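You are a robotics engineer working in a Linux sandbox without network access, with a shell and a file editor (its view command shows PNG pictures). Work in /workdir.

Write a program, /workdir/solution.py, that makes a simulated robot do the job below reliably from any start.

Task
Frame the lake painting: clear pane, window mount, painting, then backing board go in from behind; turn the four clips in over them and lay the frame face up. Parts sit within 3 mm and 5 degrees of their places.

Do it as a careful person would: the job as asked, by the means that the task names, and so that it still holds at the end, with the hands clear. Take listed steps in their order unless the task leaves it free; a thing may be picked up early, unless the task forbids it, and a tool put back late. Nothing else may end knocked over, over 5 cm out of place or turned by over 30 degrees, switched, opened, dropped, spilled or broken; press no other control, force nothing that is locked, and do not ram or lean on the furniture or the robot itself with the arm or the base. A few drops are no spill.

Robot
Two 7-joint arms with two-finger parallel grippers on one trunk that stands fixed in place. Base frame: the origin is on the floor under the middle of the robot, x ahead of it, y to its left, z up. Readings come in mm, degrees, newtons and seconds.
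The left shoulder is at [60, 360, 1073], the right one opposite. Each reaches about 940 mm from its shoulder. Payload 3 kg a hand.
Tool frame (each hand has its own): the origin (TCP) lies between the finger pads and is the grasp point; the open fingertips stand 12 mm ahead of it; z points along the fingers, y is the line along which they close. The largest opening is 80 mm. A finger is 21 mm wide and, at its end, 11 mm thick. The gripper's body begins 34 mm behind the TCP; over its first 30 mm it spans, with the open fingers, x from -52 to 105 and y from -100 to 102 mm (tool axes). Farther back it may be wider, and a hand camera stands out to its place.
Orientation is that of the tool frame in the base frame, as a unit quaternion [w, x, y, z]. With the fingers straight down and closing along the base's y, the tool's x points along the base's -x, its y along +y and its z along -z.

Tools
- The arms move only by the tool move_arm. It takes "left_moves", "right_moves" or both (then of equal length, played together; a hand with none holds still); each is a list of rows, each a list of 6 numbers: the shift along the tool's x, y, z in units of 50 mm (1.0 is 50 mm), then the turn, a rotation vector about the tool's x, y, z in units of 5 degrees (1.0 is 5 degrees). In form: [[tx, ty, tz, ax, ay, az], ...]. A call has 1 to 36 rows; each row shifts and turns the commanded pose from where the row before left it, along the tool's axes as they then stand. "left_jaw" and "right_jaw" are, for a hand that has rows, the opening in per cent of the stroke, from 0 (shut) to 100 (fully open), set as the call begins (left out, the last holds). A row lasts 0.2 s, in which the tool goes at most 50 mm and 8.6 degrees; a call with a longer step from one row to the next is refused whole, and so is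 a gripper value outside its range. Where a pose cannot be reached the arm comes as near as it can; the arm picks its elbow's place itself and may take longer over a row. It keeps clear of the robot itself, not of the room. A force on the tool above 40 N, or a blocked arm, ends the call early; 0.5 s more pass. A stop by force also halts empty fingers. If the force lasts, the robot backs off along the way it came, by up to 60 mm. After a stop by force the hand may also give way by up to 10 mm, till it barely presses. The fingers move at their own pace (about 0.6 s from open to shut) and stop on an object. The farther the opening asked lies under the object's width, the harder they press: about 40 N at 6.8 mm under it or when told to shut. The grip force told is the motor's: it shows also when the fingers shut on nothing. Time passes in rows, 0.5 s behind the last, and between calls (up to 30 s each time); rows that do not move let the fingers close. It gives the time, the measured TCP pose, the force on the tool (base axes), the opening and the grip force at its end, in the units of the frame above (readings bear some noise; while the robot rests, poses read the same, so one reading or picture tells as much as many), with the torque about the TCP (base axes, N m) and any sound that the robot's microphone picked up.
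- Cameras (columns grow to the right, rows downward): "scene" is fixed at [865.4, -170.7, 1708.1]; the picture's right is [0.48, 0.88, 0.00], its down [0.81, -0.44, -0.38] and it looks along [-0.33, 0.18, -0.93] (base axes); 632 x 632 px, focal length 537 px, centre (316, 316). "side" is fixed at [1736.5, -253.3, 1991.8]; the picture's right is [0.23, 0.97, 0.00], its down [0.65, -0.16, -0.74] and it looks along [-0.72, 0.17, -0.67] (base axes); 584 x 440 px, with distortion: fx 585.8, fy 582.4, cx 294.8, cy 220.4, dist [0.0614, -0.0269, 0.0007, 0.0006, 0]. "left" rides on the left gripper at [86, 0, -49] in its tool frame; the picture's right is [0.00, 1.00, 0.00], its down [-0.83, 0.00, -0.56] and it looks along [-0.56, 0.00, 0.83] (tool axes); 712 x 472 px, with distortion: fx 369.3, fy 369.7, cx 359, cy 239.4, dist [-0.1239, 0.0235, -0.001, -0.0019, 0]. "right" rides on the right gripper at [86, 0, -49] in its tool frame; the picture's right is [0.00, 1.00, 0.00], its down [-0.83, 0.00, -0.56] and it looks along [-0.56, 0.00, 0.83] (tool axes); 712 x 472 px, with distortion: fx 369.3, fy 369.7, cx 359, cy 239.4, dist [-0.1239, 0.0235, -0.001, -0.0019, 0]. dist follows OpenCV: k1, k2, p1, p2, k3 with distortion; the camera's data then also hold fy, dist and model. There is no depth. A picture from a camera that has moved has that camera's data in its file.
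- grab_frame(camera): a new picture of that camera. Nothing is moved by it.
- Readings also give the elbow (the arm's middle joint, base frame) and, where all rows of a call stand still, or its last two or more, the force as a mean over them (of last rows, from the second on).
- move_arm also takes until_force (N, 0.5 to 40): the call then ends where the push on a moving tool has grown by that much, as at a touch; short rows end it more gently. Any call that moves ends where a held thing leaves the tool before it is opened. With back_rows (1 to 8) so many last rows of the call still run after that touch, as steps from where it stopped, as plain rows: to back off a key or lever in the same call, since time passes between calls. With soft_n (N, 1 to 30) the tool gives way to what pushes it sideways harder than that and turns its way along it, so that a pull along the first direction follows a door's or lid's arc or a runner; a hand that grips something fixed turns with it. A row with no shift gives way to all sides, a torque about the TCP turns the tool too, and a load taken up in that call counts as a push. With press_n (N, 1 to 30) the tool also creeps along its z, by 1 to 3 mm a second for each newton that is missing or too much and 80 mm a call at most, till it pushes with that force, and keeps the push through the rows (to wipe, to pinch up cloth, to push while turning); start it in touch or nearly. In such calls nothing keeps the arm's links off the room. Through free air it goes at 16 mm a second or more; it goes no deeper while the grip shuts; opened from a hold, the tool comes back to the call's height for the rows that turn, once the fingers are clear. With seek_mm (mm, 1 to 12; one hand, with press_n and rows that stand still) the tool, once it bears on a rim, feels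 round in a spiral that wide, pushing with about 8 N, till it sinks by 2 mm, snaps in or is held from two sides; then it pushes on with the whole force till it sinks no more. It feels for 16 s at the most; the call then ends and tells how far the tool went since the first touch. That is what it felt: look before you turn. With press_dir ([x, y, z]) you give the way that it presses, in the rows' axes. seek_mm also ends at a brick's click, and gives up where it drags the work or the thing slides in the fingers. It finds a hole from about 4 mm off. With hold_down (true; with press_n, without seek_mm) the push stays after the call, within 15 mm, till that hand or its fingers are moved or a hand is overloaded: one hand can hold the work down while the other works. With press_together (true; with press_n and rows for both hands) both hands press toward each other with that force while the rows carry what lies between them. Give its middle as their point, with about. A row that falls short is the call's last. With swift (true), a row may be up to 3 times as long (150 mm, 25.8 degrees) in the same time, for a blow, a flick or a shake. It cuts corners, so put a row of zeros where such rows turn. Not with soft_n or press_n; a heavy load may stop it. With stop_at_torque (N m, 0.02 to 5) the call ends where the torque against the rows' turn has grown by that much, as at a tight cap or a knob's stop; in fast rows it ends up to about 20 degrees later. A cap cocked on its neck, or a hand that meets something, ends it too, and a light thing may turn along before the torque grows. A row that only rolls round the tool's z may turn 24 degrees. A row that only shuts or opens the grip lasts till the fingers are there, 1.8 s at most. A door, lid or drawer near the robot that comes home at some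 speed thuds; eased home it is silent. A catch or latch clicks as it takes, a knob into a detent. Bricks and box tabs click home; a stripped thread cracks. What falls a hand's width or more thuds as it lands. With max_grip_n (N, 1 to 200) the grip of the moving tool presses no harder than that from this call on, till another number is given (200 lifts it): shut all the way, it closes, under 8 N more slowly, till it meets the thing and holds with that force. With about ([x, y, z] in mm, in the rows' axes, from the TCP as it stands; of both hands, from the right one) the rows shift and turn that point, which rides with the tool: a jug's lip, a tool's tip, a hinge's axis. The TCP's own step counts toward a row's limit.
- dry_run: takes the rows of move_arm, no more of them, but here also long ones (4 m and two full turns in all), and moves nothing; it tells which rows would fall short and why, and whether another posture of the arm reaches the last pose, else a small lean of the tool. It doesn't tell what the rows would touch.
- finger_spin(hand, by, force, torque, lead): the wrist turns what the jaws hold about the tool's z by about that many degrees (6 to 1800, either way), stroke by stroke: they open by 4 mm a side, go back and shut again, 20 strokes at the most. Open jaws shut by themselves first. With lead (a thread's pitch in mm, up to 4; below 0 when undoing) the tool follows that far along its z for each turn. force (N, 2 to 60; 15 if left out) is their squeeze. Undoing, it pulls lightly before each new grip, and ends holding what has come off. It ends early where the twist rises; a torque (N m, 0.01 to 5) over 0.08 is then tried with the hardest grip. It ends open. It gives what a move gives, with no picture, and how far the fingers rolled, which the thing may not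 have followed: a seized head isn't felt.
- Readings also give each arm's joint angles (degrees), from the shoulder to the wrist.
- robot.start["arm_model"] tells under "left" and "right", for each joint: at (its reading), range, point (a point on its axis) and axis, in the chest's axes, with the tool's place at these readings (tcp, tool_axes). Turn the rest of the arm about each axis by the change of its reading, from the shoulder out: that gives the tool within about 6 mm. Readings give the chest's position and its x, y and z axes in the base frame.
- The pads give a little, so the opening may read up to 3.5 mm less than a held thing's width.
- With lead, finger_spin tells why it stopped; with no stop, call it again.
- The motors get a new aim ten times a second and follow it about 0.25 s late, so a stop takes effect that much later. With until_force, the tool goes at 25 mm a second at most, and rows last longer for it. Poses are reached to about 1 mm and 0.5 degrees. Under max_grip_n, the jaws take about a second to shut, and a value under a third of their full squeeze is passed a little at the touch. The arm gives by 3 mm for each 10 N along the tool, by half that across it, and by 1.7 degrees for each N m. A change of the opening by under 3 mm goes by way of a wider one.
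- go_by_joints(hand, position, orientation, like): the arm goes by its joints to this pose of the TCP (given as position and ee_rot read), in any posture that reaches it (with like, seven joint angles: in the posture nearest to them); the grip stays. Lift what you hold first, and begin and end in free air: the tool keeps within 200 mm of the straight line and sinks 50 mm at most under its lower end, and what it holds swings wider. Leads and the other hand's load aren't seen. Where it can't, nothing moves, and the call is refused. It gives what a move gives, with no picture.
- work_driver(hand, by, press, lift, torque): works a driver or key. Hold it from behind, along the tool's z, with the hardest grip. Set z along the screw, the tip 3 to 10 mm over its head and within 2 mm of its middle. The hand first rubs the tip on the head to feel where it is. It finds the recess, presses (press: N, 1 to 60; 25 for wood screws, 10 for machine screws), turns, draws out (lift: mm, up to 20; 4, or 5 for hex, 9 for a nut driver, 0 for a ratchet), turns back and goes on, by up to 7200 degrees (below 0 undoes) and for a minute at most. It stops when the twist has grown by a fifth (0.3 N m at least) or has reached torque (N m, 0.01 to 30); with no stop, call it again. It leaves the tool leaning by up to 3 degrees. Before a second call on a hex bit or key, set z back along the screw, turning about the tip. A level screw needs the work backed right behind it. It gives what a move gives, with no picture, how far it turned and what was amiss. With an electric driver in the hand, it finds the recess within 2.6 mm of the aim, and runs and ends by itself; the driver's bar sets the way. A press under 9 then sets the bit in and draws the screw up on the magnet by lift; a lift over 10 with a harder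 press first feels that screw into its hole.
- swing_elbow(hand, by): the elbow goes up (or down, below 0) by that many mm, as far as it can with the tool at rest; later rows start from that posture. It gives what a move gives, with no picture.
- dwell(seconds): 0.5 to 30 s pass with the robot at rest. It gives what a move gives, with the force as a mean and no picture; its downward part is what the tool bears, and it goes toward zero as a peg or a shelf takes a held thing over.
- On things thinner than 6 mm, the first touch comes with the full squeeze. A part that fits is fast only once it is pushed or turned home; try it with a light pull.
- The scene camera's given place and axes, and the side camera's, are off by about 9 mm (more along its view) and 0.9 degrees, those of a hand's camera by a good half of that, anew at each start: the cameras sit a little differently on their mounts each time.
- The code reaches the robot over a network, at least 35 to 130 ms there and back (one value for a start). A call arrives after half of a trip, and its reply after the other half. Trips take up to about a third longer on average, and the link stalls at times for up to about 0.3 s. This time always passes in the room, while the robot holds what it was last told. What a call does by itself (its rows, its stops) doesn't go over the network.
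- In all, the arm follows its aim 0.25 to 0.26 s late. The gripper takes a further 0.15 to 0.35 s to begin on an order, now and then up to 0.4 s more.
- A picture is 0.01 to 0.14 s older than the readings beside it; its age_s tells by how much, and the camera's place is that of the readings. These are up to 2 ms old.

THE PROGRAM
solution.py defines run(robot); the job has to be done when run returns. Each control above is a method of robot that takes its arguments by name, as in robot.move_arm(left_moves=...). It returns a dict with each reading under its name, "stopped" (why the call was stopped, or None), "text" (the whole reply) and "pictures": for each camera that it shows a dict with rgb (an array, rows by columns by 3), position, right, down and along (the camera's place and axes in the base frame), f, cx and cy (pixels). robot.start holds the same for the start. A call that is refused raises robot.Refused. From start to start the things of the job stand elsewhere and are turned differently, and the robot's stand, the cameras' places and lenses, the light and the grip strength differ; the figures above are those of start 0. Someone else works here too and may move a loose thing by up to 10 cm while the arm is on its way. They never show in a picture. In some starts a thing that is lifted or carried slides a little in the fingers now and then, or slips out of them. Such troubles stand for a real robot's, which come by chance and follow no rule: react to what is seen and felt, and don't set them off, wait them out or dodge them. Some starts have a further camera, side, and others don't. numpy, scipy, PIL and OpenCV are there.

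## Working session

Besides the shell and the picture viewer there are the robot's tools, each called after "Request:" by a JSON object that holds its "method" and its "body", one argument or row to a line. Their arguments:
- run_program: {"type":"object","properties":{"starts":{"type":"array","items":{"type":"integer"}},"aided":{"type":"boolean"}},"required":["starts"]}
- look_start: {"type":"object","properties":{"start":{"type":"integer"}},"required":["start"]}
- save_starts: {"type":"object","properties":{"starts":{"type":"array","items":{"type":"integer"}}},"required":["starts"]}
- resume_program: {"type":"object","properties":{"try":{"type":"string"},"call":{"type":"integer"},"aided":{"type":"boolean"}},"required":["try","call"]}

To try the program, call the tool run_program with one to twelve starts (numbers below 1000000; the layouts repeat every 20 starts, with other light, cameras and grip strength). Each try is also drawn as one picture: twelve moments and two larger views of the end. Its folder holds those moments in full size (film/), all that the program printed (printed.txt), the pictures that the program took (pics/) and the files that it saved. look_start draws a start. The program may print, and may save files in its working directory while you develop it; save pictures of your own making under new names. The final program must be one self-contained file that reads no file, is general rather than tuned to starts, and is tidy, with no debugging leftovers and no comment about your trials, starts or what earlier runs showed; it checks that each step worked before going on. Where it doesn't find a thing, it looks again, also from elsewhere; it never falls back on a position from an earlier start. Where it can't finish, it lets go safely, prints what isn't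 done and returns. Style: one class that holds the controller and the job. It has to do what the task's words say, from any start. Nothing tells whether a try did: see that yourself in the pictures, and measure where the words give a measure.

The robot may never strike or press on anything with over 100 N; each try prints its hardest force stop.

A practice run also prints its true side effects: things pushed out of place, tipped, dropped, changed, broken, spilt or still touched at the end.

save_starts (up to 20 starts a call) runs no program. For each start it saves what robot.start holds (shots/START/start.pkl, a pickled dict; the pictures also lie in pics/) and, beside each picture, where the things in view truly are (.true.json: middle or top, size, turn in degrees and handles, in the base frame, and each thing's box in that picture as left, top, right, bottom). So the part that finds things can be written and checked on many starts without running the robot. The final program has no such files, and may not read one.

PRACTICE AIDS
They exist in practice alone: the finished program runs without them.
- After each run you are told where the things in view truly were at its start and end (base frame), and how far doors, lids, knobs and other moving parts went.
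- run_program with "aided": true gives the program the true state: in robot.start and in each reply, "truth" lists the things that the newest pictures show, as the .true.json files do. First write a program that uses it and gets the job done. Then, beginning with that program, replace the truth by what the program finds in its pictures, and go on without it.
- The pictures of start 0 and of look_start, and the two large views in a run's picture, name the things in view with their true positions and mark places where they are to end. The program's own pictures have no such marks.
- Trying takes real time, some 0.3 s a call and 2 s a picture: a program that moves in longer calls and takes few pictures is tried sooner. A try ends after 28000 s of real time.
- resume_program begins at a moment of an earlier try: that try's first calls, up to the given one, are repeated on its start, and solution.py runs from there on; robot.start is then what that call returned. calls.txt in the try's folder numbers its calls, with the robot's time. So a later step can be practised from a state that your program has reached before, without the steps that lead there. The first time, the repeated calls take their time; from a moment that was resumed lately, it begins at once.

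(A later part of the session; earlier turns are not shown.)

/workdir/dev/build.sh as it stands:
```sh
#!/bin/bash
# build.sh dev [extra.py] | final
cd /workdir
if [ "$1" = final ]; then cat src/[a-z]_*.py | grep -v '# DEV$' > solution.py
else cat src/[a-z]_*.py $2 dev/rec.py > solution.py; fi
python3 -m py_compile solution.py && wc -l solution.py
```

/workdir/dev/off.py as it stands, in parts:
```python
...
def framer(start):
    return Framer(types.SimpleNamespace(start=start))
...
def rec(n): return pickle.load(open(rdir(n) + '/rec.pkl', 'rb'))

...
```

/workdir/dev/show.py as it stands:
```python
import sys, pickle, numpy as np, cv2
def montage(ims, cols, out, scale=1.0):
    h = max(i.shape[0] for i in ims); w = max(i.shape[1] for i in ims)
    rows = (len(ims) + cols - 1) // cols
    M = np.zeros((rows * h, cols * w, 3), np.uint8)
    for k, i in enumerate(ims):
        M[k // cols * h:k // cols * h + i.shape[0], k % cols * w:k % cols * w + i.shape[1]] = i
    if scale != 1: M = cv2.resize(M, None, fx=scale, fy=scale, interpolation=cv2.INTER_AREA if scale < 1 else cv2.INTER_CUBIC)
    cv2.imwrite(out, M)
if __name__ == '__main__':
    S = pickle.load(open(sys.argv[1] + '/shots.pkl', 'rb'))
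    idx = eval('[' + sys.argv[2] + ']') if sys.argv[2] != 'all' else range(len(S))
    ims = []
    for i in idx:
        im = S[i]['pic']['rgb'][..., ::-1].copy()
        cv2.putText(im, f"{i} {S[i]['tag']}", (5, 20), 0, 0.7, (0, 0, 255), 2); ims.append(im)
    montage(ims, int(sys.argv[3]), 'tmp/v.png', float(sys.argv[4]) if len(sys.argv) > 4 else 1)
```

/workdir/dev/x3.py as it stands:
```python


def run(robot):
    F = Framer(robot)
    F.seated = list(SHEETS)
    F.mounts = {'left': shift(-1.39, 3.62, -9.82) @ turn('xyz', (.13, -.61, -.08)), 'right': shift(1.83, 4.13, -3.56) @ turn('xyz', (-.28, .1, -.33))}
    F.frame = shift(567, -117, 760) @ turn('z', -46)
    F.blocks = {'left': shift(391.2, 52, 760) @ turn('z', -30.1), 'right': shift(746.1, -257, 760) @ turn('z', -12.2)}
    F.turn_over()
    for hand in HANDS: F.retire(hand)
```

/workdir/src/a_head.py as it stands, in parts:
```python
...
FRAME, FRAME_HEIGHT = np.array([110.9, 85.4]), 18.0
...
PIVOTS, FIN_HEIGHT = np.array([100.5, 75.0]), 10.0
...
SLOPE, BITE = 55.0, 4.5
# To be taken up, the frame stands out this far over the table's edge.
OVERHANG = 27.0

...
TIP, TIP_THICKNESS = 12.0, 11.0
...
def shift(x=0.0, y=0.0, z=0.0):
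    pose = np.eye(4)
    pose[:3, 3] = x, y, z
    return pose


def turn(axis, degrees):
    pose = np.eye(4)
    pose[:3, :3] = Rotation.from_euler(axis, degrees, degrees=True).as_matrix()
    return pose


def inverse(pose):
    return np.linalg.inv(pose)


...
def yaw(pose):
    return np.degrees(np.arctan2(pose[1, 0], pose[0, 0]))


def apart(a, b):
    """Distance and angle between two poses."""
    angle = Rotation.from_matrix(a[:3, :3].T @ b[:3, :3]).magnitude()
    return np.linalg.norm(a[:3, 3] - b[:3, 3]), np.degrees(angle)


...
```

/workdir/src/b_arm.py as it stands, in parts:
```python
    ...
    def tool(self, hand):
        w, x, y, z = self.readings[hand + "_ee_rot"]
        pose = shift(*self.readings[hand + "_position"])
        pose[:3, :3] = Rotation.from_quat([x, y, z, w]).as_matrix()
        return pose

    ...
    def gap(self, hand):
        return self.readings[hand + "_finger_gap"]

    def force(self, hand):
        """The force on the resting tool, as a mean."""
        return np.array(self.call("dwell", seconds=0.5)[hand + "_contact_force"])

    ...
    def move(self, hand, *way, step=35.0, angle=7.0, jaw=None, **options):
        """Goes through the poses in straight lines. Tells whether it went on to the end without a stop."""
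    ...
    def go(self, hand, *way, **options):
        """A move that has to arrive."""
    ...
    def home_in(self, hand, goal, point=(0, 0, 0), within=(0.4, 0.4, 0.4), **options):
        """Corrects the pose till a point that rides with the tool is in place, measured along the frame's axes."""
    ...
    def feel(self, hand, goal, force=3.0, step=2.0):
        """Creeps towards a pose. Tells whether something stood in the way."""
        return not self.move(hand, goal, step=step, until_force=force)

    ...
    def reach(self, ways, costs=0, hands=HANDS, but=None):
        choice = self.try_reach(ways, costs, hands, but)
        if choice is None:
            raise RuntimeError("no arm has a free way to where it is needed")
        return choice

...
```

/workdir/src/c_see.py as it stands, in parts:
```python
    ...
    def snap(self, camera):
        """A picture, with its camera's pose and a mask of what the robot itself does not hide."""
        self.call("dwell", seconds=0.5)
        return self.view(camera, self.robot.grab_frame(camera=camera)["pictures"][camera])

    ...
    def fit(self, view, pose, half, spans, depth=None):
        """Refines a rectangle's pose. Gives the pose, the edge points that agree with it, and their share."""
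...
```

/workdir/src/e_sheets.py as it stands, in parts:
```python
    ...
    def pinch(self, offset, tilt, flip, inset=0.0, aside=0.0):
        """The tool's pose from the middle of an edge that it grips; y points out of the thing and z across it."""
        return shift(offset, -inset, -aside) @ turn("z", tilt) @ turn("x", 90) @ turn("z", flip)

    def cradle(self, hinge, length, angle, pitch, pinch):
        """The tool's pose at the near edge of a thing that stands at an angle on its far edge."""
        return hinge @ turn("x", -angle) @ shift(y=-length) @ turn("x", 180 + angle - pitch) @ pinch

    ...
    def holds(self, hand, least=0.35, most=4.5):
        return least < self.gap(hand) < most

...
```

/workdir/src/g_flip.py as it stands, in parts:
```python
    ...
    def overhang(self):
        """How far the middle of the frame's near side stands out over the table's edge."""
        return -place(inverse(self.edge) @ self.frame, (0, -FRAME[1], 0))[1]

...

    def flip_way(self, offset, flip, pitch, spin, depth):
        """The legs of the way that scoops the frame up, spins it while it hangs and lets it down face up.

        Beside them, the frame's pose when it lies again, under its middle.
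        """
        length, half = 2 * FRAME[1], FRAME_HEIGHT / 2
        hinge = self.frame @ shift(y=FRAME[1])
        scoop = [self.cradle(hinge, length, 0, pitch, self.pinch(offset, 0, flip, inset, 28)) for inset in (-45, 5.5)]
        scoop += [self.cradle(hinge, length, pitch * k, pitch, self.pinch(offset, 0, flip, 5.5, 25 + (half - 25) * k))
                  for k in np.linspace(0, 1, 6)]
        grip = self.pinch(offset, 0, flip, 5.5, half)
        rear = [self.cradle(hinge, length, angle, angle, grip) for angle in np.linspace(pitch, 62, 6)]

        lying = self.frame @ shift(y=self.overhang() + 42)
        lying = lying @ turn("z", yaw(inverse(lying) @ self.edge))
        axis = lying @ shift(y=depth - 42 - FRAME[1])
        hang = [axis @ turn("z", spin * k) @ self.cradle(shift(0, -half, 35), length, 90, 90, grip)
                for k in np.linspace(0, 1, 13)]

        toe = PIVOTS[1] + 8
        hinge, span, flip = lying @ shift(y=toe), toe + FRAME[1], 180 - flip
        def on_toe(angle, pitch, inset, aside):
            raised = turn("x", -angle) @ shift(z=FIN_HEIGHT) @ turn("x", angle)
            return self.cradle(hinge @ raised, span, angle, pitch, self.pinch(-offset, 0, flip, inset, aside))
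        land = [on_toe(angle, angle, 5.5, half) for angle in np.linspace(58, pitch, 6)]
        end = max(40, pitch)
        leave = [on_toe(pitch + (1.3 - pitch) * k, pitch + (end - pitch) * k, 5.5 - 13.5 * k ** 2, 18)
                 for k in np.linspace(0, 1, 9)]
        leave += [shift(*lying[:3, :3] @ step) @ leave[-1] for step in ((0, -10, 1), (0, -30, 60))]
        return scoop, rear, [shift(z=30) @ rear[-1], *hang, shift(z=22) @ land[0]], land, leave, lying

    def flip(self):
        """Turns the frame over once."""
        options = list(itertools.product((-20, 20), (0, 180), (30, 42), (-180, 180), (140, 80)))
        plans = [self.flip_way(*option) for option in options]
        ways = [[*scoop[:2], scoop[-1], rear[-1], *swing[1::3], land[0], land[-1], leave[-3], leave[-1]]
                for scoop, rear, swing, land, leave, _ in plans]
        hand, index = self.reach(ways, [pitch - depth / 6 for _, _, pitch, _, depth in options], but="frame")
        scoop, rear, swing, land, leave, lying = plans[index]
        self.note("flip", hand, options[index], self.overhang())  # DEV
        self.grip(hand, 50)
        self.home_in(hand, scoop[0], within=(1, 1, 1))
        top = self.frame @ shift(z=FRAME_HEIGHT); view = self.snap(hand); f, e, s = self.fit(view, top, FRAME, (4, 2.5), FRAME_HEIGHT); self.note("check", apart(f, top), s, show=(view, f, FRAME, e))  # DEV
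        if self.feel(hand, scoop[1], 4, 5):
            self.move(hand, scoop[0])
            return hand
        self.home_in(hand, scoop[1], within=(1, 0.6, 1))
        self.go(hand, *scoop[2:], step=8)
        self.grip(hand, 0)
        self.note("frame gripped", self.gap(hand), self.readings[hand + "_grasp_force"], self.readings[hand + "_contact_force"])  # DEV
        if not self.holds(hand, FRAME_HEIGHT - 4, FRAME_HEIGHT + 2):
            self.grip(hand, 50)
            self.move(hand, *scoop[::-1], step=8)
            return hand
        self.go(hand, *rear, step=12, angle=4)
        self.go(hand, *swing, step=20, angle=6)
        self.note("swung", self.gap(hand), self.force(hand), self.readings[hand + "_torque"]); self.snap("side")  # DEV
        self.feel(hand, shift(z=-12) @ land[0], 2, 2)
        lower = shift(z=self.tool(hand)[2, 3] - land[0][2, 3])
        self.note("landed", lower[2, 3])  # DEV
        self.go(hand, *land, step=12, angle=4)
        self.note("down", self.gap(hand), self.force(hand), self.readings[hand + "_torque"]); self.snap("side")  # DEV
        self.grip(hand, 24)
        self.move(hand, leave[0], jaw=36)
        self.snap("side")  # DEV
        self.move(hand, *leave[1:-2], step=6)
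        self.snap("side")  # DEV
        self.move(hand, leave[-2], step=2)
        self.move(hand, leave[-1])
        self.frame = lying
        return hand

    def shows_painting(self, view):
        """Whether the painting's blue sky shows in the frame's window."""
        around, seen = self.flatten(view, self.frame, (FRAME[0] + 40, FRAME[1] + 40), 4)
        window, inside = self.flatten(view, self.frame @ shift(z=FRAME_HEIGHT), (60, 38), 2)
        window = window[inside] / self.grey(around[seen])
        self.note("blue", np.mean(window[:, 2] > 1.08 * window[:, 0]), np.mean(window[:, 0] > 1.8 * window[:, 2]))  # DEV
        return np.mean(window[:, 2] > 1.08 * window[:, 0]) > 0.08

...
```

View /workdir/tmp/v.png

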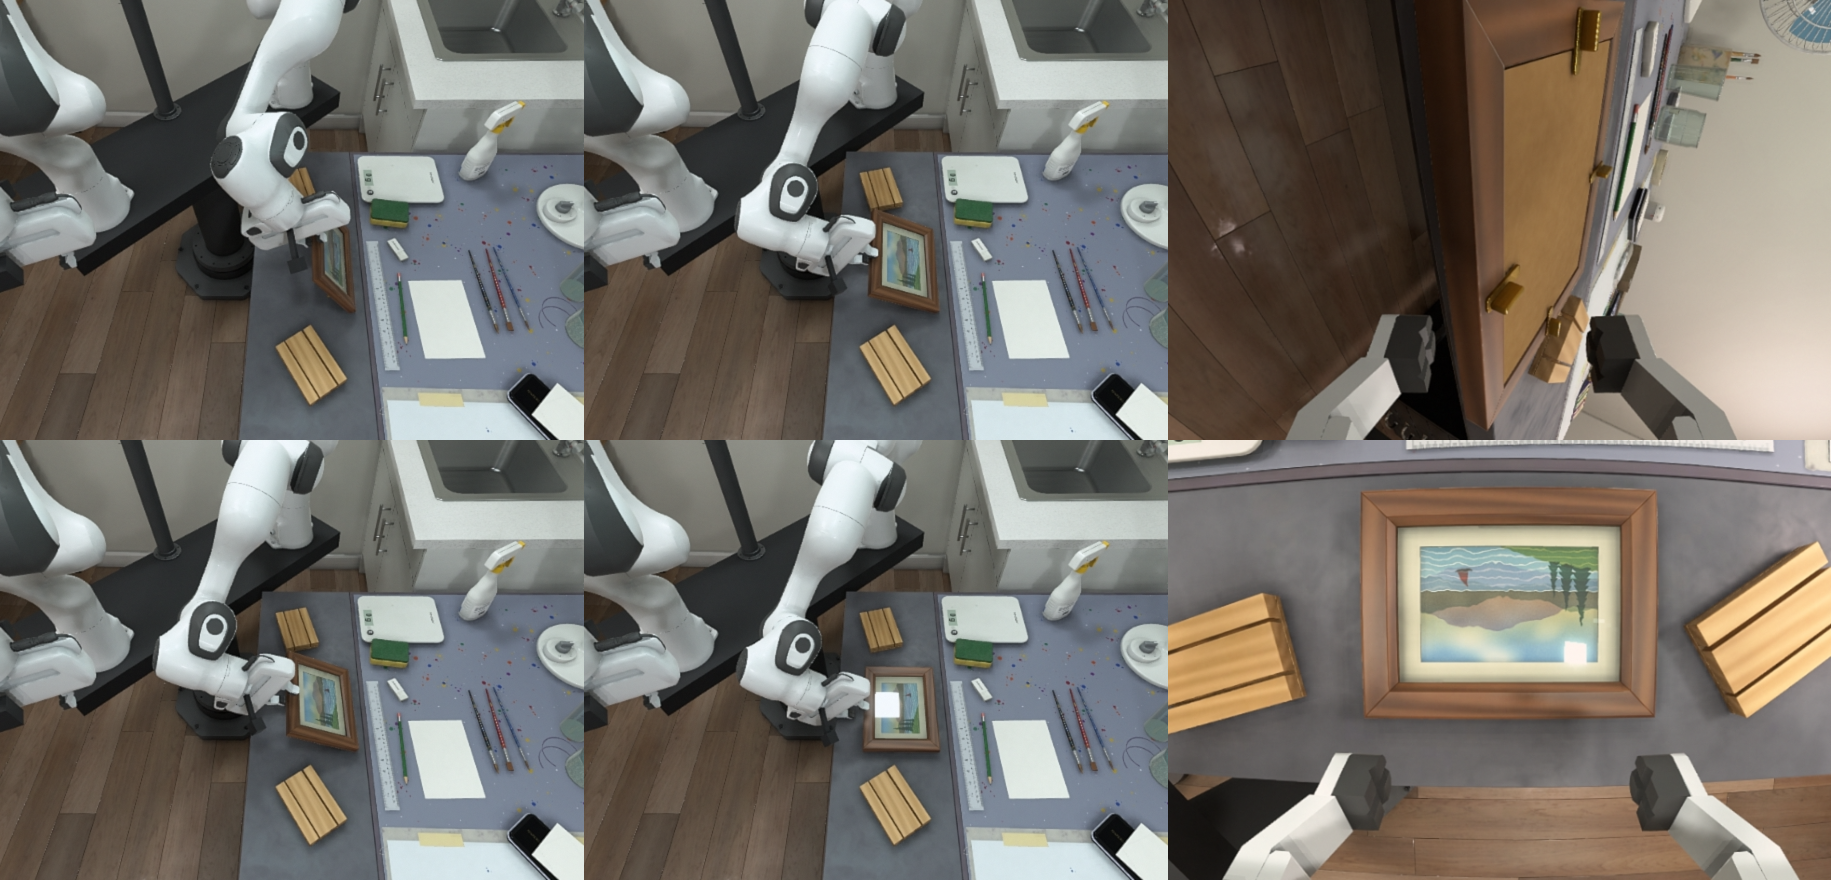

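```bash
cd /workdir && cat > tmp/t6.py <<'E'
exec(open('dev/off.py').read())
R=rec(sys.argv[1]); a,b=int(sys.argv[2]),int(sys.argv[3]); hand=sys.argv[4]
F=framer(R['start']); ref=shift(*eval(sys.argv[5])[:2],760)@turn('z',eval(sys.argv[5])[2])
for k,(n,kw,o) in enumerate(R['log']):
    if isinstance(o,str): print(k+1,n,'REFUSED',o); continue
    if n not in('grab_frame','dry_run'): F.readings.update(o)
    if a<=k+1<=b and n!='grab_frame' and n!='dry_run':
        T=inverse(ref)@F.tool(hand)
        print(k+1,n,{x:(len(y) if x.endswith('moves') else y) for x,y in kw.items() if x not in('position','orientation','like')},T[:3,3].round(1),'z',T[:3,2],'F',np.array(o[hand+'_contact_force'])@ref[:3,:3],'M',np.array(o[hand+'_torque'])@ref[:3,:3],o[hand+'_finger_gap'],{x:y for x,y in o.items() if 'sound' in x}, (o['stopped'] or '')[:60])
E
python3 tmp/t6.py 14 39 64 left '(490.6,-193.4,-45)'; python3 - <<'E'
import pickle
R=pickle.load(open('/workdir/runs/014_start13/rec.pkl','rb'))
print(R['log'][61][2]['text']); print(R['log'][61][2].keys())
E
```

```text
40 move_arm {'left_moves': 11, 'until_force': 4} [-20.6  -8.5  21.6] z [ 0.02  0.86 -0.5 ] F [-0.07  0.21  0.8 ] M [-0.02  0.01  0.  ] 49.8 {} 
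41 move_arm {'left_moves': 1} [-21.8 -11.2  21.7] z [ 0.02  0.86 -0.5 ] F [ 0.35  0.49 -0.1 ] M [-0.03 -0.03  0.06] 49.8 {} 
42 move_arm {'left_moves': 1} [-21.6  -9.5  21.1] z [ 0.02  0.86 -0.5 ] F [ 0.42 -0.14 -0.1 ] M [-0.01 -0.   -0.02] 49.8 {} 
43 move_arm {'left_moves': 11} [-21.4   4.3  90.2] z [ 0.02  0.86 -0.5 ] F [-0.92 -0.35 -1.4 ] M [ 0.03 -0.01  0.02] 50.3 {} 
44 move_arm {'left_moves': 1, 'left_jaw': 0.0} [-21.4   4.1  90.4] z [ 0.03  0.87 -0.5 ] F [-0.42  0.99 -0.7 ] M [ 0.01 -0.04  0.01] 17.9 {} 
45 move_arm {'left_moves': 11} [-18.7  72.1 151.9] z [ 0.01  0.47 -0.88] F [-1.06 -2.76  2.6 ] M [0.11 0.14 0.  ] 17.5 {} 
46 move_arm {'left_moves': 36} [ 18.2 152.6 197.3] z [-0.   -0.01 -1.  ] F [ 0.21 -0.35 -3.7 ] M [ 0.02 -0.04 -0.02] 17.5 {} 
47 move_arm {'left_moves': 13} [ 22.1 141.7 168.9] z [-0.    0.52 -0.86] F [ 0.49  1.2  -2.9 ] M [-0.2  -0.07  0.  ] 17.5 {} 
48 dwell {'seconds': 0.5} [ 22.  140.6 168.4] z [-0.    0.52 -0.85] F [ 0.28  0.   -3.9 ] M [-0.16 -0.09  0.03] 17.2 {} 
49 dwell {'seconds': 0.5} [ 22.  140.6 168.4] z [-0.    0.52 -0.85] F [-0.71  0.28 -2.2 ] M [-0.16 -0.06  0.  ] 17.2 {} 
51 move_arm {'left_moves': 17, 'until_force': 2} [ 21.8 141.1 159.9] z [-0.01  0.52 -0.85] F [-0.35  0.35 -1.3 ] M [-0.11 -0.03 -0.03] 17.2 {} stopped in row 7 (left hand): the force on the tool changed 
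52 move_arm {'left_moves': 11} [22.3 77.8 99.8] z [ 0.01  0.87 -0.5 ] F [ 0.78 -1.34 -1.8 ] M [-0.13 -0.02 -0.02] 17.3 {} 
53 dwell {'seconds': 0.5} [22.3 77.8 99.7] z [ 0.01  0.87 -0.5 ] F [-0.07 -1.34 -1.4 ] M [-0.01 -0.08  0.03] 17.3 {} 
54 dwell {'seconds': 0.5} [22.3 77.8 99.8] z [ 0.01  0.87 -0.5 ] F [ 0.57  0.   -1.4 ] M [ 0.   -0.03 -0.03] 17.3 {} 
56 move_arm {'left_moves': 1, 'left_jaw': 30.0} [22.4 77.7 99.4] z [ 0.01  0.87 -0.5 ] F [-0.    0.57 -1.3 ] M [-0.01  0.04  0.01] 24.1 {} 
57 move_arm {'left_moves': 1, 'left_jaw': 45.0} [ 23.3  84.1 105.6] z [ 0.    0.86 -0.5 ] F [-0.07 -0.07 -1.7 ] M [-0.01 -0.02  0.01] 36.4 {} 
58 dwell {'seconds': 0.5} [ 23.3  84.1 105.6] z [ 0.    0.86 -0.5 ] F [ 0.49 -1.06 -0.8 ] M [ 0.03 -0.01  0.05] 36.4 {} 
60 move_arm {'left_moves': 16} [20.4 49.4 32.7] z [-0.    0.77 -0.64] F [ 0.57  0.57 -0.2 ] M [ 0.02 -0.04 -0.03] 35.9 {} 
61 dwell {'seconds': 0.5} [20.6 49.4 32.9] z [-0.    0.77 -0.64] F [-0.78  0.21  0.4 ] M [0.01 0.01 0.03] 35.9 {} 
63 move_arm {'left_moves': 6} [22.4 37.  33.4] z [-0.    0.77 -0.64] F [ 0.   -0.85  0.  ] M [-0.03 -0.01  0.01] 35.9 {} 
64 move_arm {'left_moves': 2} [21.9 17.7 91.9] z [ 0.    0.76 -0.65] F [-0.57  0.42 -0.1 ] M [ 0.    0.   -0.01] 35.9 {} 
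taken
dict_keys(['stopped', 'text', 'taken', 'pictures'])
```

View /workdir/start0/pics/000_scene.png

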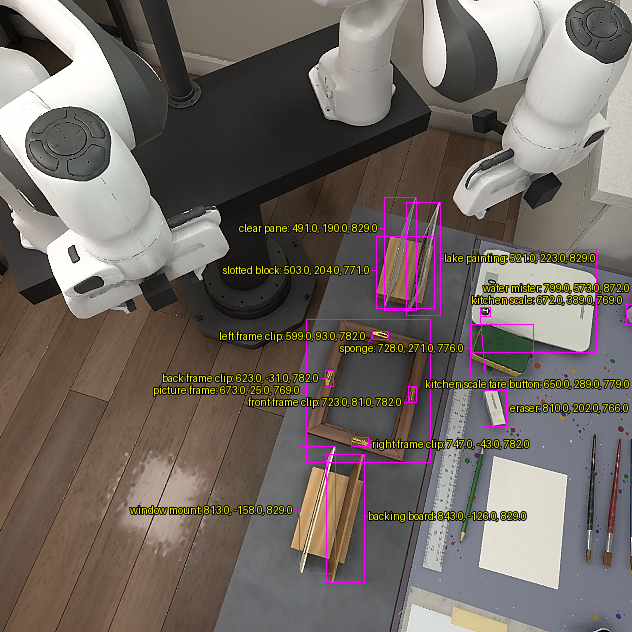

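```bash
cd /workdir && python3 - <<'E'
p='src/g_flip.py'; s=open(p).read()
s=s.replace('self.snap("side")','self.snap(hand)')
s=s.replace('''        self.go(hand, *rear, step=12, angle=4)
''','''        self.snap(hand)  # DEV
        self.go(hand, *rear, step=12, angle=4)
        self.snap(hand)  # DEV
''')
s=s.replace('''        self.move(hand, *leave[1:-2], step=6)
''','''        self.move(hand, *leave[1:4], step=6); self.snap(hand); self.move(hand, *leave[4:6], step=6); self.snap(hand); del leave[1:6]  # DEV
        self.move(hand, *leave[1:-2], step=6)
''')
open(p,'w').write(s)
E
dev/build.sh dev dev/x3.py
```

```text
1219 solution.py
```

Request:
{"method": "resume_program", "body": {
  "try": "013_start13",
  "call": 391
}}

```text
start 13: the program ran to its end; ended at 835 s after 154 calls; force stops 0; side effects: none; picture: runs/015_start13/film.png
truly, at the start (base frame, mm): 
truly, at the end (base frame, mm): picture frame middle [599.0, -88.0, 779.0], turned 136.0 degrees; clear pane middle [599.0, -89.0, 778.0], turned 136.0 degrees; window mount middle [600.0, -88.0, 776.0], turned 136.0 degrees; lake painting middle [600.0, -88.0, 774.0], turned 136.0 degrees; backing board middle [601.0, -88.0, 771.0], turned 136.0 degrees; water mister trigger middle [701.0, 497.0, 940.0], turned to -0.0 degrees (shut 0.0, open 20.0); water mister middle [693.0, 467.0, 872.0], turned -105.0 degrees; kitchen scale middle [566.0, 283.0, 769.0], turned -45.0 degrees
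truly, parts that move: left frame clip turns from 0 (shut) to 90 (open) degrees: 89.9 at the start, 89.9 to 89.9 on the way, 89.9 at the end; front frame clip turns from 0 (shut) to 90 (open) degrees: 89.8 at the start, 89.3 to 89.8 on the way, 89.3 at the end; back frame clip turns from 0 (shut) to 90 (open) degrees: 90 at the start, 87.9 to 90 on the way, 87.9 at the end; right frame clip turns from 0 (shut) to 90 (open) degrees: 90 at the start, 89.9 to 90 on the way, 89.9 at the end; water mister trigger turns from 0 (shut) to 20 (open) degrees: -0 at the start, -0 to -0 on the way, -0 at the end; kitchen scale tare button slides from 0 (shut) to 2 (open) mm: -0 at the start, -0 to -0 on the way, -0 at the end
```

```bash
cd /workdir && cat runs/015*/notes.txt | cut -c1-200 | grep -v "reach\|clip" ; ls runs/015*/pics | grep png | tr '\n' ' '
```

```text
[6 t=593] edge 0.80431414 -107.98 -45.00 #0
[9 t=598] frame left [ 567.32 -118.13  778.  ] -46.22 54 1.00 #1
[9 t=598] blue 0.00 1.00
[12 t=601] frame left [ 567.23 -118.13  778.  ] -46.21 54 1.00 #2
[22 t=615] fin right (0, 0, 0) 3.10
[30 t=626] frame right [ 529.44 -154.28  778.  ] -46.29 48 0.96 #3
[30 t=626] blue 0.00 0.96
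[36 t=642] flip left (-20, 180, 30, -180, 140) 30.30
[39 t=644] check (np.float64(1.5468581100247762), np.float64(0.09326398854728216)) 0.59 #4
[40]    stop move_arm: stopped in row 9 (left hand): the force on the tool changed by as much as was asked; the commanded pose now li
[48 t=663] frame left [ 531.69 -151.77  778.  ] -46.83 46 0.96 #5
[48 t=663] blue 0.00 1.00
[55 t=681] flip left (-20, 180, 30, -180, 140) 26.91
[58 t=684] check (np.float64(1.7693502145014526), np.float64(0.23849635965029617)) 0.59 #6
[59]    stop move_arm: stopped in row 10 (left hand): the force on the tool changed by as much as was asked; the commanded pose now l
[65 t=695] frame left [ 534.39 -148.92  778.  ] -46.28 46 0.96 #7
[65 t=695] blue 0.00 1.00
[72 t=715] flip left (-20, 0, 30, 180, 140) 23.01
[75 t=717] check (np.float64(1.813772369813942), np.float64(0.029737472771439875)) 0.78 #8
[76]    stop move_arm: stopped in row 10 (left hand): the force on the tool changed by as much as was asked; the commanded pose now l
[84 t=733] frame left [ 535.93 -147.37  778.  ] -46.31 51 0.96 #9
[84 t=733] blue 0.00 1.00
[87 t=736] frame left [ 535.83 -147.45  778.  ] -46.33 50 0.94 #10
[96 t=750] fin right (0, 0, 0) 3.30
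[104 t=759] frame right [ 532.22 -151.59  778.  ] -46.56 49 0.98 #11
[104 t=759] blue 0.00 0.95
[111 t=774] flip left (-20, 180, 30, -180, 140) 26.42
[114 t=776] check (np.float64(1.4221573000849501), np.float64(0.2109190576675716)) 0.56 #12
[117 t=784] frame gripped 17.70 22.90 [-1.6, 0.0, -0.1]
[125 t=801] swung 17.70 [ 0.5  0.1 -3.6] [-0.15, 0.06, 0.0]
[128]    stop move_arm: stopped in row 8 (left hand): the force on the tool changed by as much as was asked; the commanded pose now li
[128 t=804] landed 8.88
[130 t=808] down 17.70 [ 1.1  0.1 -2.4] [0.0, -0.01, 0.03]
[152 t=830] frame left [599.26 -88.35 778.  ] -43.90 56 1.00 #13
[152 t=830] blue 0.41 0.00
443_right.png 449_left.png 452_left.png 455_left.png 474_right.png 483_left.png 493_left.png 504_left.png 511_left.png 521_left.png 531_left.png 534_left.png 552_right.png 562_left.png 567_left.png 570_left.png 576_left.png 581_left.png 585_left.png 588_left.png 591_left.png 594_left.png 601_left.png 
```

```bash
cd /workdir && python3 - <<'E'
import cv2,numpy as np,glob
d='runs/015_start13/pics/'
fs=['567','570','576','581','585','588','591','594']
ims=[cv2.resize(cv2.imread(d+f+'_left.png')[60:,120:620],None,fx=.95,fy=.95) for f in fs]
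for f,im in zip(['gripped','reared','swung','down','opened','ramp3','ramp5','end'],ims): cv2.putText(im,f,(5,25),0,.9,(0,255,255),2)
cv2.imwrite('tmp/v.png',np.vstack([np.hstack(ims[:4]),np.hstack(ims[4:])]))
E
python3 tmp/t6.py 15 114 146 left '(490.6,-193.4,-45)' | grep -v dwell | cut -c1-220
```

```text
115 move_arm {'left_moves': 11, 'until_force': 4} [-22.8  -6.9  21.3] z [ 0.03  0.86 -0.5 ] F [-0.35  0.07  0.2 ] M [-0.01 -0.04  0.01] 49.7 {} 
116 move_arm {'left_moves': 11} [-20.6   5.4  91.5] z [ 0.02  0.86 -0.5 ] F [-0.14 -0.14 -1.3 ] M [-0.01 -0.   -0.01] 50.2 {} 
117 move_arm {'left_moves': 1, 'left_jaw': 0.0} [-20.6   5.2  91.4] z [ 0.02  0.86 -0.5 ] F [-1.13 -1.13 -0.1 ] M [0.05 0.04 0.02] 17.7 {} 
120 move_arm {'left_moves': 11} [-19.   75.8 150.4] z [ 0.01  0.48 -0.88] F [-0.07 -1.48  2.5 ] M [ 0.17 -0.01 -0.02] 17.8 {} 
123 move_arm {'left_moves': 36} [ 16.3 151.3 198. ] z [ 0. -0. -1.] F [ 0.07  0.49 -3.1 ] M [ 0.04 -0.01 -0.03] 17.7 {} 
124 move_arm {'left_moves': 13} [ 20.5 140.  169.1] z [-0.    0.52 -0.85] F [-0.57  0.99 -3.  ] M [-0.13 -0.06 -0.02] 17.7 {} 
128 move_arm {'left_moves': 17, 'until_force': 2} [ 20.9 140.1 157.1] z [-0.    0.52 -0.85] F [ 0.71  0.14 -2.6 ] M [-0.11 -0.05 -0.01] 17.7 {} stopped in row 8 (left hand): the force on the tool changed 
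129 move_arm {'left_moves': 11} [20.6 77.4 98.2] z [ 0.    0.87 -0.49] F [ 0.92  0.64 -1.5 ] M [ 0.02 -0.01 -0.03] 17.7 {} 
133 move_arm {'left_moves': 1, 'left_jaw': 30.0} [20.7 77.1 97.8] z [ 0.    0.87 -0.49] F [ 0.78 -0.07 -1.2 ] M [ 0.05 -0.02  0.04] 23.8 {} 
134 move_arm {'left_moves': 1, 'left_jaw': 45.0} [ 21.9  84.  105.6] z [-0.    0.87 -0.5 ] F [ 0.42  0.71 -1.7 ] M [-0.01  0.01 -0.02] 36.3 {} 
137 move_arm {'left_moves': 6} [22.5 68.4 77.6] z [ 0.    0.83 -0.56] F [-0.07 -0.35 -0.6 ] M [0.01 0.   0.  ] 36.0 {} 
140 move_arm {'left_moves': 4} [22.3 58.8 59.1] z [ 0.    0.81 -0.59] F [ 0.21  0.07 -0.3 ] M [0.03 0.03 0.  ] 36.0 {} 
143 move_arm {'left_moves': 6} [21.2 48.4 33.1] z [-0.    0.77 -0.64] F [0.49 0.07 0.4 ] M [0.04 0.   0.01] 36.0 {} 
146 move_arm {'left_moves': 6} [22.8 38.7 34.2] z [-0.    0.76 -0.65] F [-0.85 -0.99  0.5 ] M [-0.04  0.01  0.01] 36.0 {} 
```

View /workdir/tmp/v.png

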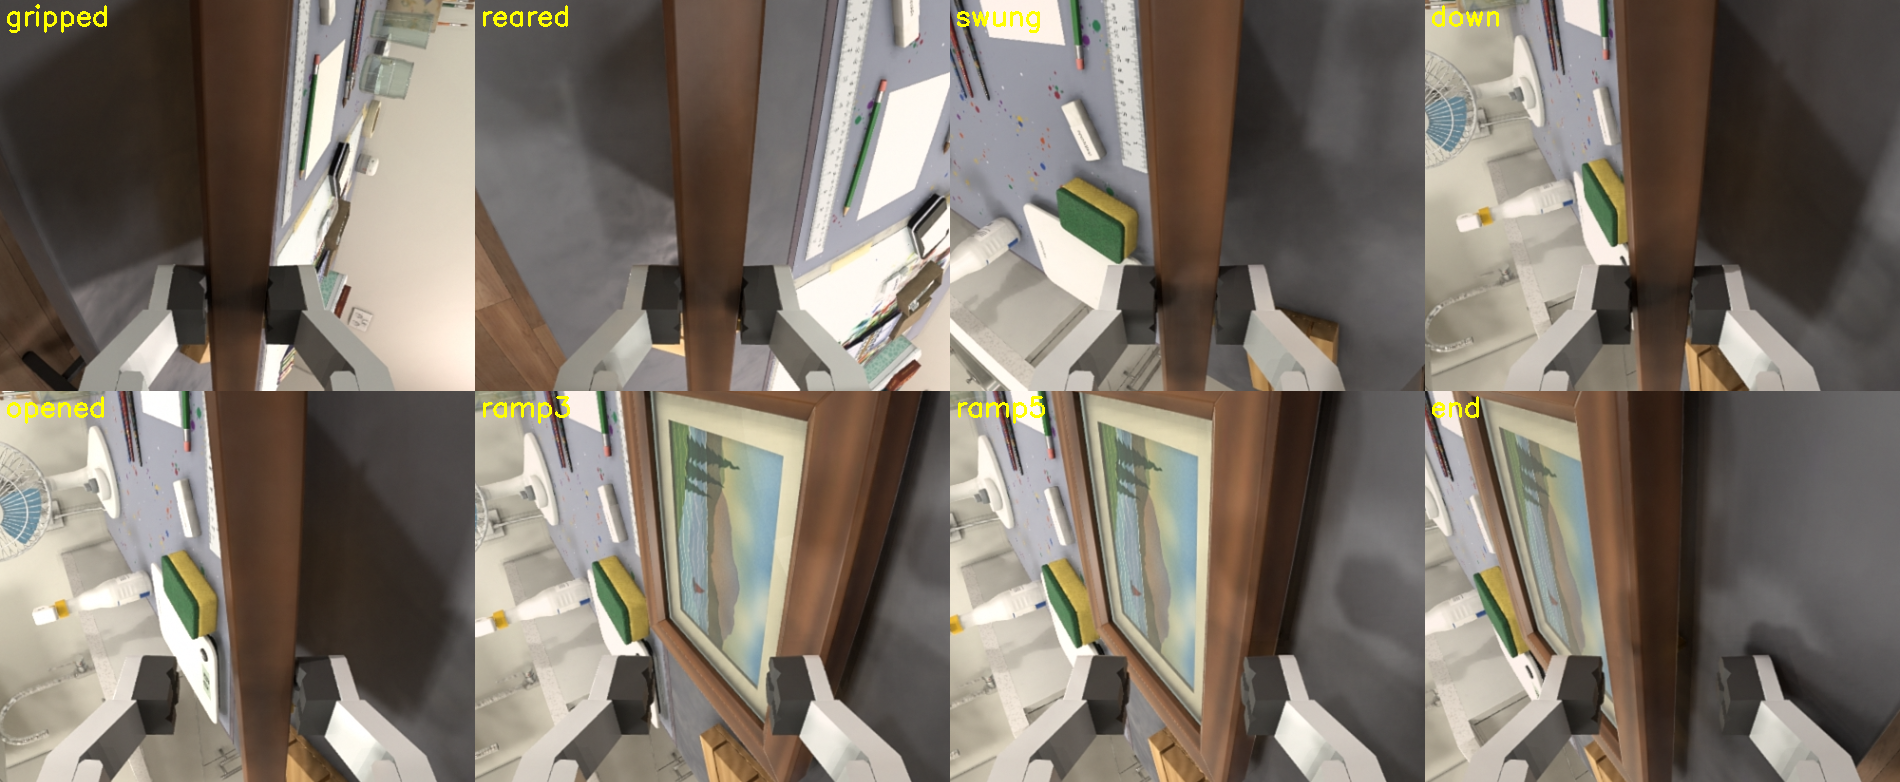

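```bash
cd /workdir && python3 - <<'E'
p='src/g_flip.py'; s=open(p).read()
a=s.index('    def flip_way'); b=s.index('    def shows_painting')
new='''    def flip_way(self, offset, flip, pitch, spin, depth):
        """The legs of the way that scoops the frame up, spins it while it hangs and lets it down face up.

        Beside them, the frame's pose when it lies again, under its middle.
        """
        length, half = 2 * FRAME[1], FRAME_HEIGHT / 2
        hinge = self.frame @ shift(y=FRAME[1])
        scoop = [self.cradle(hinge, length, 0, pitch, self.pinch(offset, 0, flip, inset, 19)) for inset in (-45, DEEP)]
        scoop += [self.cradle(hinge, length, pitch * k, pitch, self.pinch(offset, 0, flip, DEEP, 25 + (half - 25) * k))
                  for k in np.linspace(0, 1, 6)]
        grip = self.pinch(offset, 0, flip, DEEP, half)
        rear = [self.cradle(hinge, length, angle, angle, grip) for angle in np.linspace(pitch, 62, 6)]

        lying = self.frame @ shift(y=self.overhang() + 24)
        lying = lying @ turn("z", yaw(inverse(lying) @ self.edge))
        axis = lying @ shift(y=depth - 24 - FRAME[1])
        hang = [axis @ turn("z", spin * k) @ self.cradle(shift(0, -half, 35), length, 90, 90, grip)
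                for k in np.linspace(0, 1, 13)]

        toe, slope = PIVOTS[1] + 8, np.radians(pitch)
        lowest = (TIP + DEEP) * np.sin(slope) + TIP_THICKNESS * np.cos(slope) + 2.5 - FIN_HEIGHT
        land = []
        for angle in np.r_[np.linspace(58, pitch, 6), np.linspace(pitch, np.degrees(lowest / length), 7)[1:]]:
            skew = np.radians(max(0, pitch - angle))
            across = FRAME_HEIGHT / np.cos(skew) + (TIP + DEEP) * np.tan(skew)
            hinge = lying @ shift(y=toe) @ turn("x", -angle) @ shift(z=FIN_HEIGHT) @ turn("x", angle)
            land.append(self.cradle(hinge, toe + FRAME[1], angle, max(angle, pitch),
                                    self.pinch(-offset, 0, 180 - flip, DEEP, across / 2)))
        leave = [shift(*lying[:3, :3] @ step) @ land[-1] for step in ((0, 1, 3), (0, -22, 3), (0, -50, 50))]
        return scoop, rear, [shift(z=30) @ rear[-1], *hang, shift(z=25) @ land[0]], land, leave, lying

    def flip(self):
        """Turns the frame over once."""
        options = list(itertools.product((-20, 20), (0, 180), (22, 30, 40), (-180, 180), (140, 80)))
        plans = [self.flip_way(*option) for option in options]
        ways = [[*scoop[:2], scoop[-1], rear[-1], *swing[1::3], land[0], land[5], land[-1], leave[-1]]
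                for scoop, rear, swing, land, leave, _ in plans]
        hand, index = self.reach(ways, [pitch - depth / 6 for _, _, pitch, _, depth in options], but="frame")
        scoop, rear, swing, land, leave, lying = plans[index]
        self.note("flip", hand, options[index], self.overhang())  # DEV
        self.grip(hand, 50)
        self.home_in(hand, scoop[0], within=(1, 1, 1))
        top = self.frame @ shift(z=FRAME_HEIGHT); view = self.snap(hand); f, e, s = self.fit(view, top, FRAME, (4, 2.5), FRAME_HEIGHT); self.note("check", apart(f, top), s, show=(view, f, FRAME, e))  # DEV
        if self.feel(hand, scoop[1], 4, 5):
            self.move(hand, scoop[0])
            return hand
        self.home_in(hand, scoop[1], within=(1, 0.8, 1))
        self.go(hand, *scoop[2:], step=8)
        self.grip(hand, 0)
        self.note("frame gripped", self.gap(hand), self.readings[hand + "_grasp_force"], self.readings[hand + "_contact_force"])  # DEV
        if not self.holds(hand, FRAME_HEIGHT - 4, FRAME_HEIGHT + 2):
            self.grip(hand, 50)
            self.move(hand, *scoop[::-1], step=8)
            return hand
        self.snap(hand)  # DEV
        self.go(hand, *rear, step=12, angle=4)
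        self.snap(hand)  # DEV
        self.go(hand, *swing, step=20, angle=6)
        self.note("swung", self.gap(hand), self.force(hand), self.readings[hand + "_torque"]); self.snap(hand)  # DEV
        self.feel(hand, land[0], 2, 2)
        early = self.tool(hand)[2, 3] - land[0][2, 3]
        self.note("landed", early)  # DEV
        self.go(hand, *(shift(z=early * (1 - k / 6)) @ pose for k, pose in enumerate(land[:6])), step=12, angle=4)
        self.note("down", self.gap(hand), self.force(hand), self.readings[hand + "_torque"]); self.snap(hand)  # DEV
        self.move(hand, *land[6:9], step=8, max_grip_n=14); del land[6:9]  # DEV
        self.note("half", self.gap(hand), self.force(hand), self.readings[hand + "_grasp_force"]); self.snap(hand)  # DEV
        self.move(hand, *land[6:], step=8, max_grip_n=14)
        self.note("low", self.gap(hand), self.force(hand), self.readings[hand + "_grasp_force"]); self.snap(hand)  # DEV
        self.move(hand, leave[0], jaw=self.gap(hand) + 7, max_grip_n=200)
        self.snap(hand)  # DEV
        self.move(hand, leave[1], step=2.5)
        self.snap(hand)  # DEV
        self.move(hand, leave[2])
        self.frame = lying
        return hand

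'''
open(p,'w').write(s[:a]+new+s[b:])
p='src/a_head.py'; s=open(p).read()
s=s.replace('''# To be taken up, the frame stands out this far over the table's edge.
OVERHANG = 27.0''','''# To be taken up, the frame stands out this far over the table's edge, and is held this far from its own.
OVERHANG, DEEP = 28.0, 8.5''')
open(p,'w').write(s)
E
python3 tmp/t3.py 2>&1 | tail -24;  dev/build.sh dev dev/x3.py
```

```text
reach 48 [('left', 36, 23), ('left', 12, 23), ('left', 12, 27), ('left', 36, 27), ('left', 40, 28)]
[ 63.  64.  -4.  71. -61.  83.  45.]
flip left (20, 180, 22, -180, 140) 26.999999999999915
0 ok 3.944239377975464
reach 48 [('right', 25, 60), ('left', 19, 64), ('right', 29, 65), ('right', 9, 65), ('left', 47, 68)]
[  57.   39.  -15.  118. -122.   46.   75.]
flip right (20, 0, 22, -180, 80) 26.93420721680441
1 ok 4.114064693450928
reach 48 [('left', 16, 29), ('left', 12, 30), ('left', 6, 31), ('left', 2, 32), ('left', 16, 32)]
[ 69.  65.   2.  64. -54.  89.  45.]
flip left (-20, 180, 30, -180, 140) 26.99217540796097
13 ok 3.6252806186676025
reach 48 [('right', 26, 50), ('right', 2, 51), ('right', 30, 56), ('right', 27, 58), ('right', 3, 60)]
[  42.   31.   27.  142. -113.   76.   75.]
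flip right (20, 0, 22, 180, 140) 26.969753328914223
16 ok 3.7754428386688232
reach 48 [('left', 20, 37), ('left', 10, 38), ('left', 44, 38), ('left', 20, 39), ('left', 34, 39)]
[ 69.  58.   6.  72. -48.  84.  48.]
flip left (-20, 180, 40, -180, 140) 27.0
2 ok 2.8936522006988525
reach 48 [('left', 12, 22), ('left', 36, 23), ('left', 12, 25), ('left', 2, 25), ('left', 26, 26)]
[ 70.  62.   1.  73. -51.  96.  54.]
flip left (-20, 180, 22, -180, 140) 25.90582819605332
7 ok 3.776096820831299
1220 solution.py
```

Request:
{"method": "resume_program", "body": {
  "try": "013_start13",
  "call": 391
}}

```text
start 13: the program ran to its end; ended at 703 s after 78 calls; force stops 0; side effects: none; picture: runs/016_start13/film.png
truly, at the start (base frame, mm): 
truly, at the end (base frame, mm): picture frame middle [583.0, -106.0, 779.0], turned 136.0 degrees; clear pane middle [584.0, -106.0, 778.0], turned 136.0 degrees; window mount middle [584.0, -106.0, 776.0], turned 136.0 degrees; lake painting middle [584.0, -106.0, 774.0], turned 136.0 degrees; backing board middle [584.0, -106.0, 771.0], turned 136.0 degrees; water mister trigger middle [701.0, 497.0, 940.0], turned to -0.0 degrees (shut 0.0, open 20.0); water mister middle [693.0, 467.0, 872.0], turned -105.0 degrees; kitchen scale middle [566.0, 283.0, 769.0], turned -45.0 degrees
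truly, parts that move: left frame clip turns from 0 (shut) to 90 (open) degrees: 89.9 at the start, 89.9 to 89.9 on the way, 89.9 at the end; front frame clip turns from 0 (shut) to 90 (open) degrees: 89.8 at the start, 89.4 to 90 on the way, 89.9 at the end; back frame clip turns from 0 (shut) to 90 (open) degrees: 90 at the start, 88.9 to 90 on the way, 89.1 at the end; right frame clip turns from 0 (shut) to 90 (open) degrees: 90 at the start, 90 to 90 on the way, 90 at the end; water mister trigger turns from 0 (shut) to 20 (open) degrees: -0 at the start, -0 to -0 on the way, -0 at the end; kitchen scale tare button slides from 0 (shut) to 2 (open) mm: -0 at the start, -0 to -0 on the way, -0 at the end
```

```bash
cd /workdir && cat runs/016*/notes.txt | cut -c1-200 | grep -v "reach\|clip" ; cat > dev/seq.py <<'E'
import cv2,numpy as np,glob,sys
d=glob.glob('runs/%s*'%sys.argv[1])[0]+'/pics/'
fs=sorted(glob.glob(d+'*.png'),key=lambda f:int(f.split('/')[-1].split('_')[0]))
fs=fs[int(sys.argv[2]):int(sys.argv[3]) or None]
ims=[cv2.resize(cv2.imread(f),(474,314)) for f in fs]
for f,im in zip(fs,ims): cv2.putText(im,f.split('/')[-1],(5,25),0,.7,(0,255,255),2)
ims+= [ims[0]*0]*(-len(ims)%4)
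cv2.imwrite('tmp/v.png',np.vstack([np.hstack(ims[k:k+4]) for k in range(0,len(ims),4)]))
E
python3 dev/seq.py 016 -9 -1
```

```text
[6 t=592] edge 0.8084847 -107.98 -45.00 #0
[9 t=596] frame left [ 567.36 -118.18  778.  ] -46.22 54 1.00 #1
[9 t=596] blue 0.00 1.00
[12 t=598] frame left [ 567.3  -118.09  778.  ] -46.22 54 1.00 #2
[20 t=611] fin right (0, 0, 0) 3.00
[28 t=622] frame right [ 531.68 -153.56  778.  ] -46.32 49 0.98 #3
[28 t=622] blue 0.00 0.95
[34 t=639] flip left (-20, 180, 30, -180, 140) 28.20
[37 t=641] check (np.float64(2.2281224670601425), np.float64(0.03245246418250813)) 0.37 #4
[41 t=649] frame gripped 17.60 22.90 [-0.6, 0.5, 0.2]
[49 t=666] swung 17.60 [-0.4  0.  -2.5] [-0.15, 0.02, 0.0]
[52]    stop move_arm: stopped in row 12 (left hand): the force on the tool changed by as much as was asked; the commanded pose now l
[52 t=670] landed 3.73
[54 t=674] down 17.60 [-0.7  0.9  0.3] [0.1, -0.17, -0.01]
[58 t=678] half 20.90 [-0.3 -0.5  1.5] 14.90
[62 t=682] low 22.90 [ 0.9 -0.3 -0.1] 14.40
[76 t=697] frame left [ 582.92 -106.04  778.  ] -44.56 53 1.00 #5
[76 t=697] blue 0.41 0.00
```

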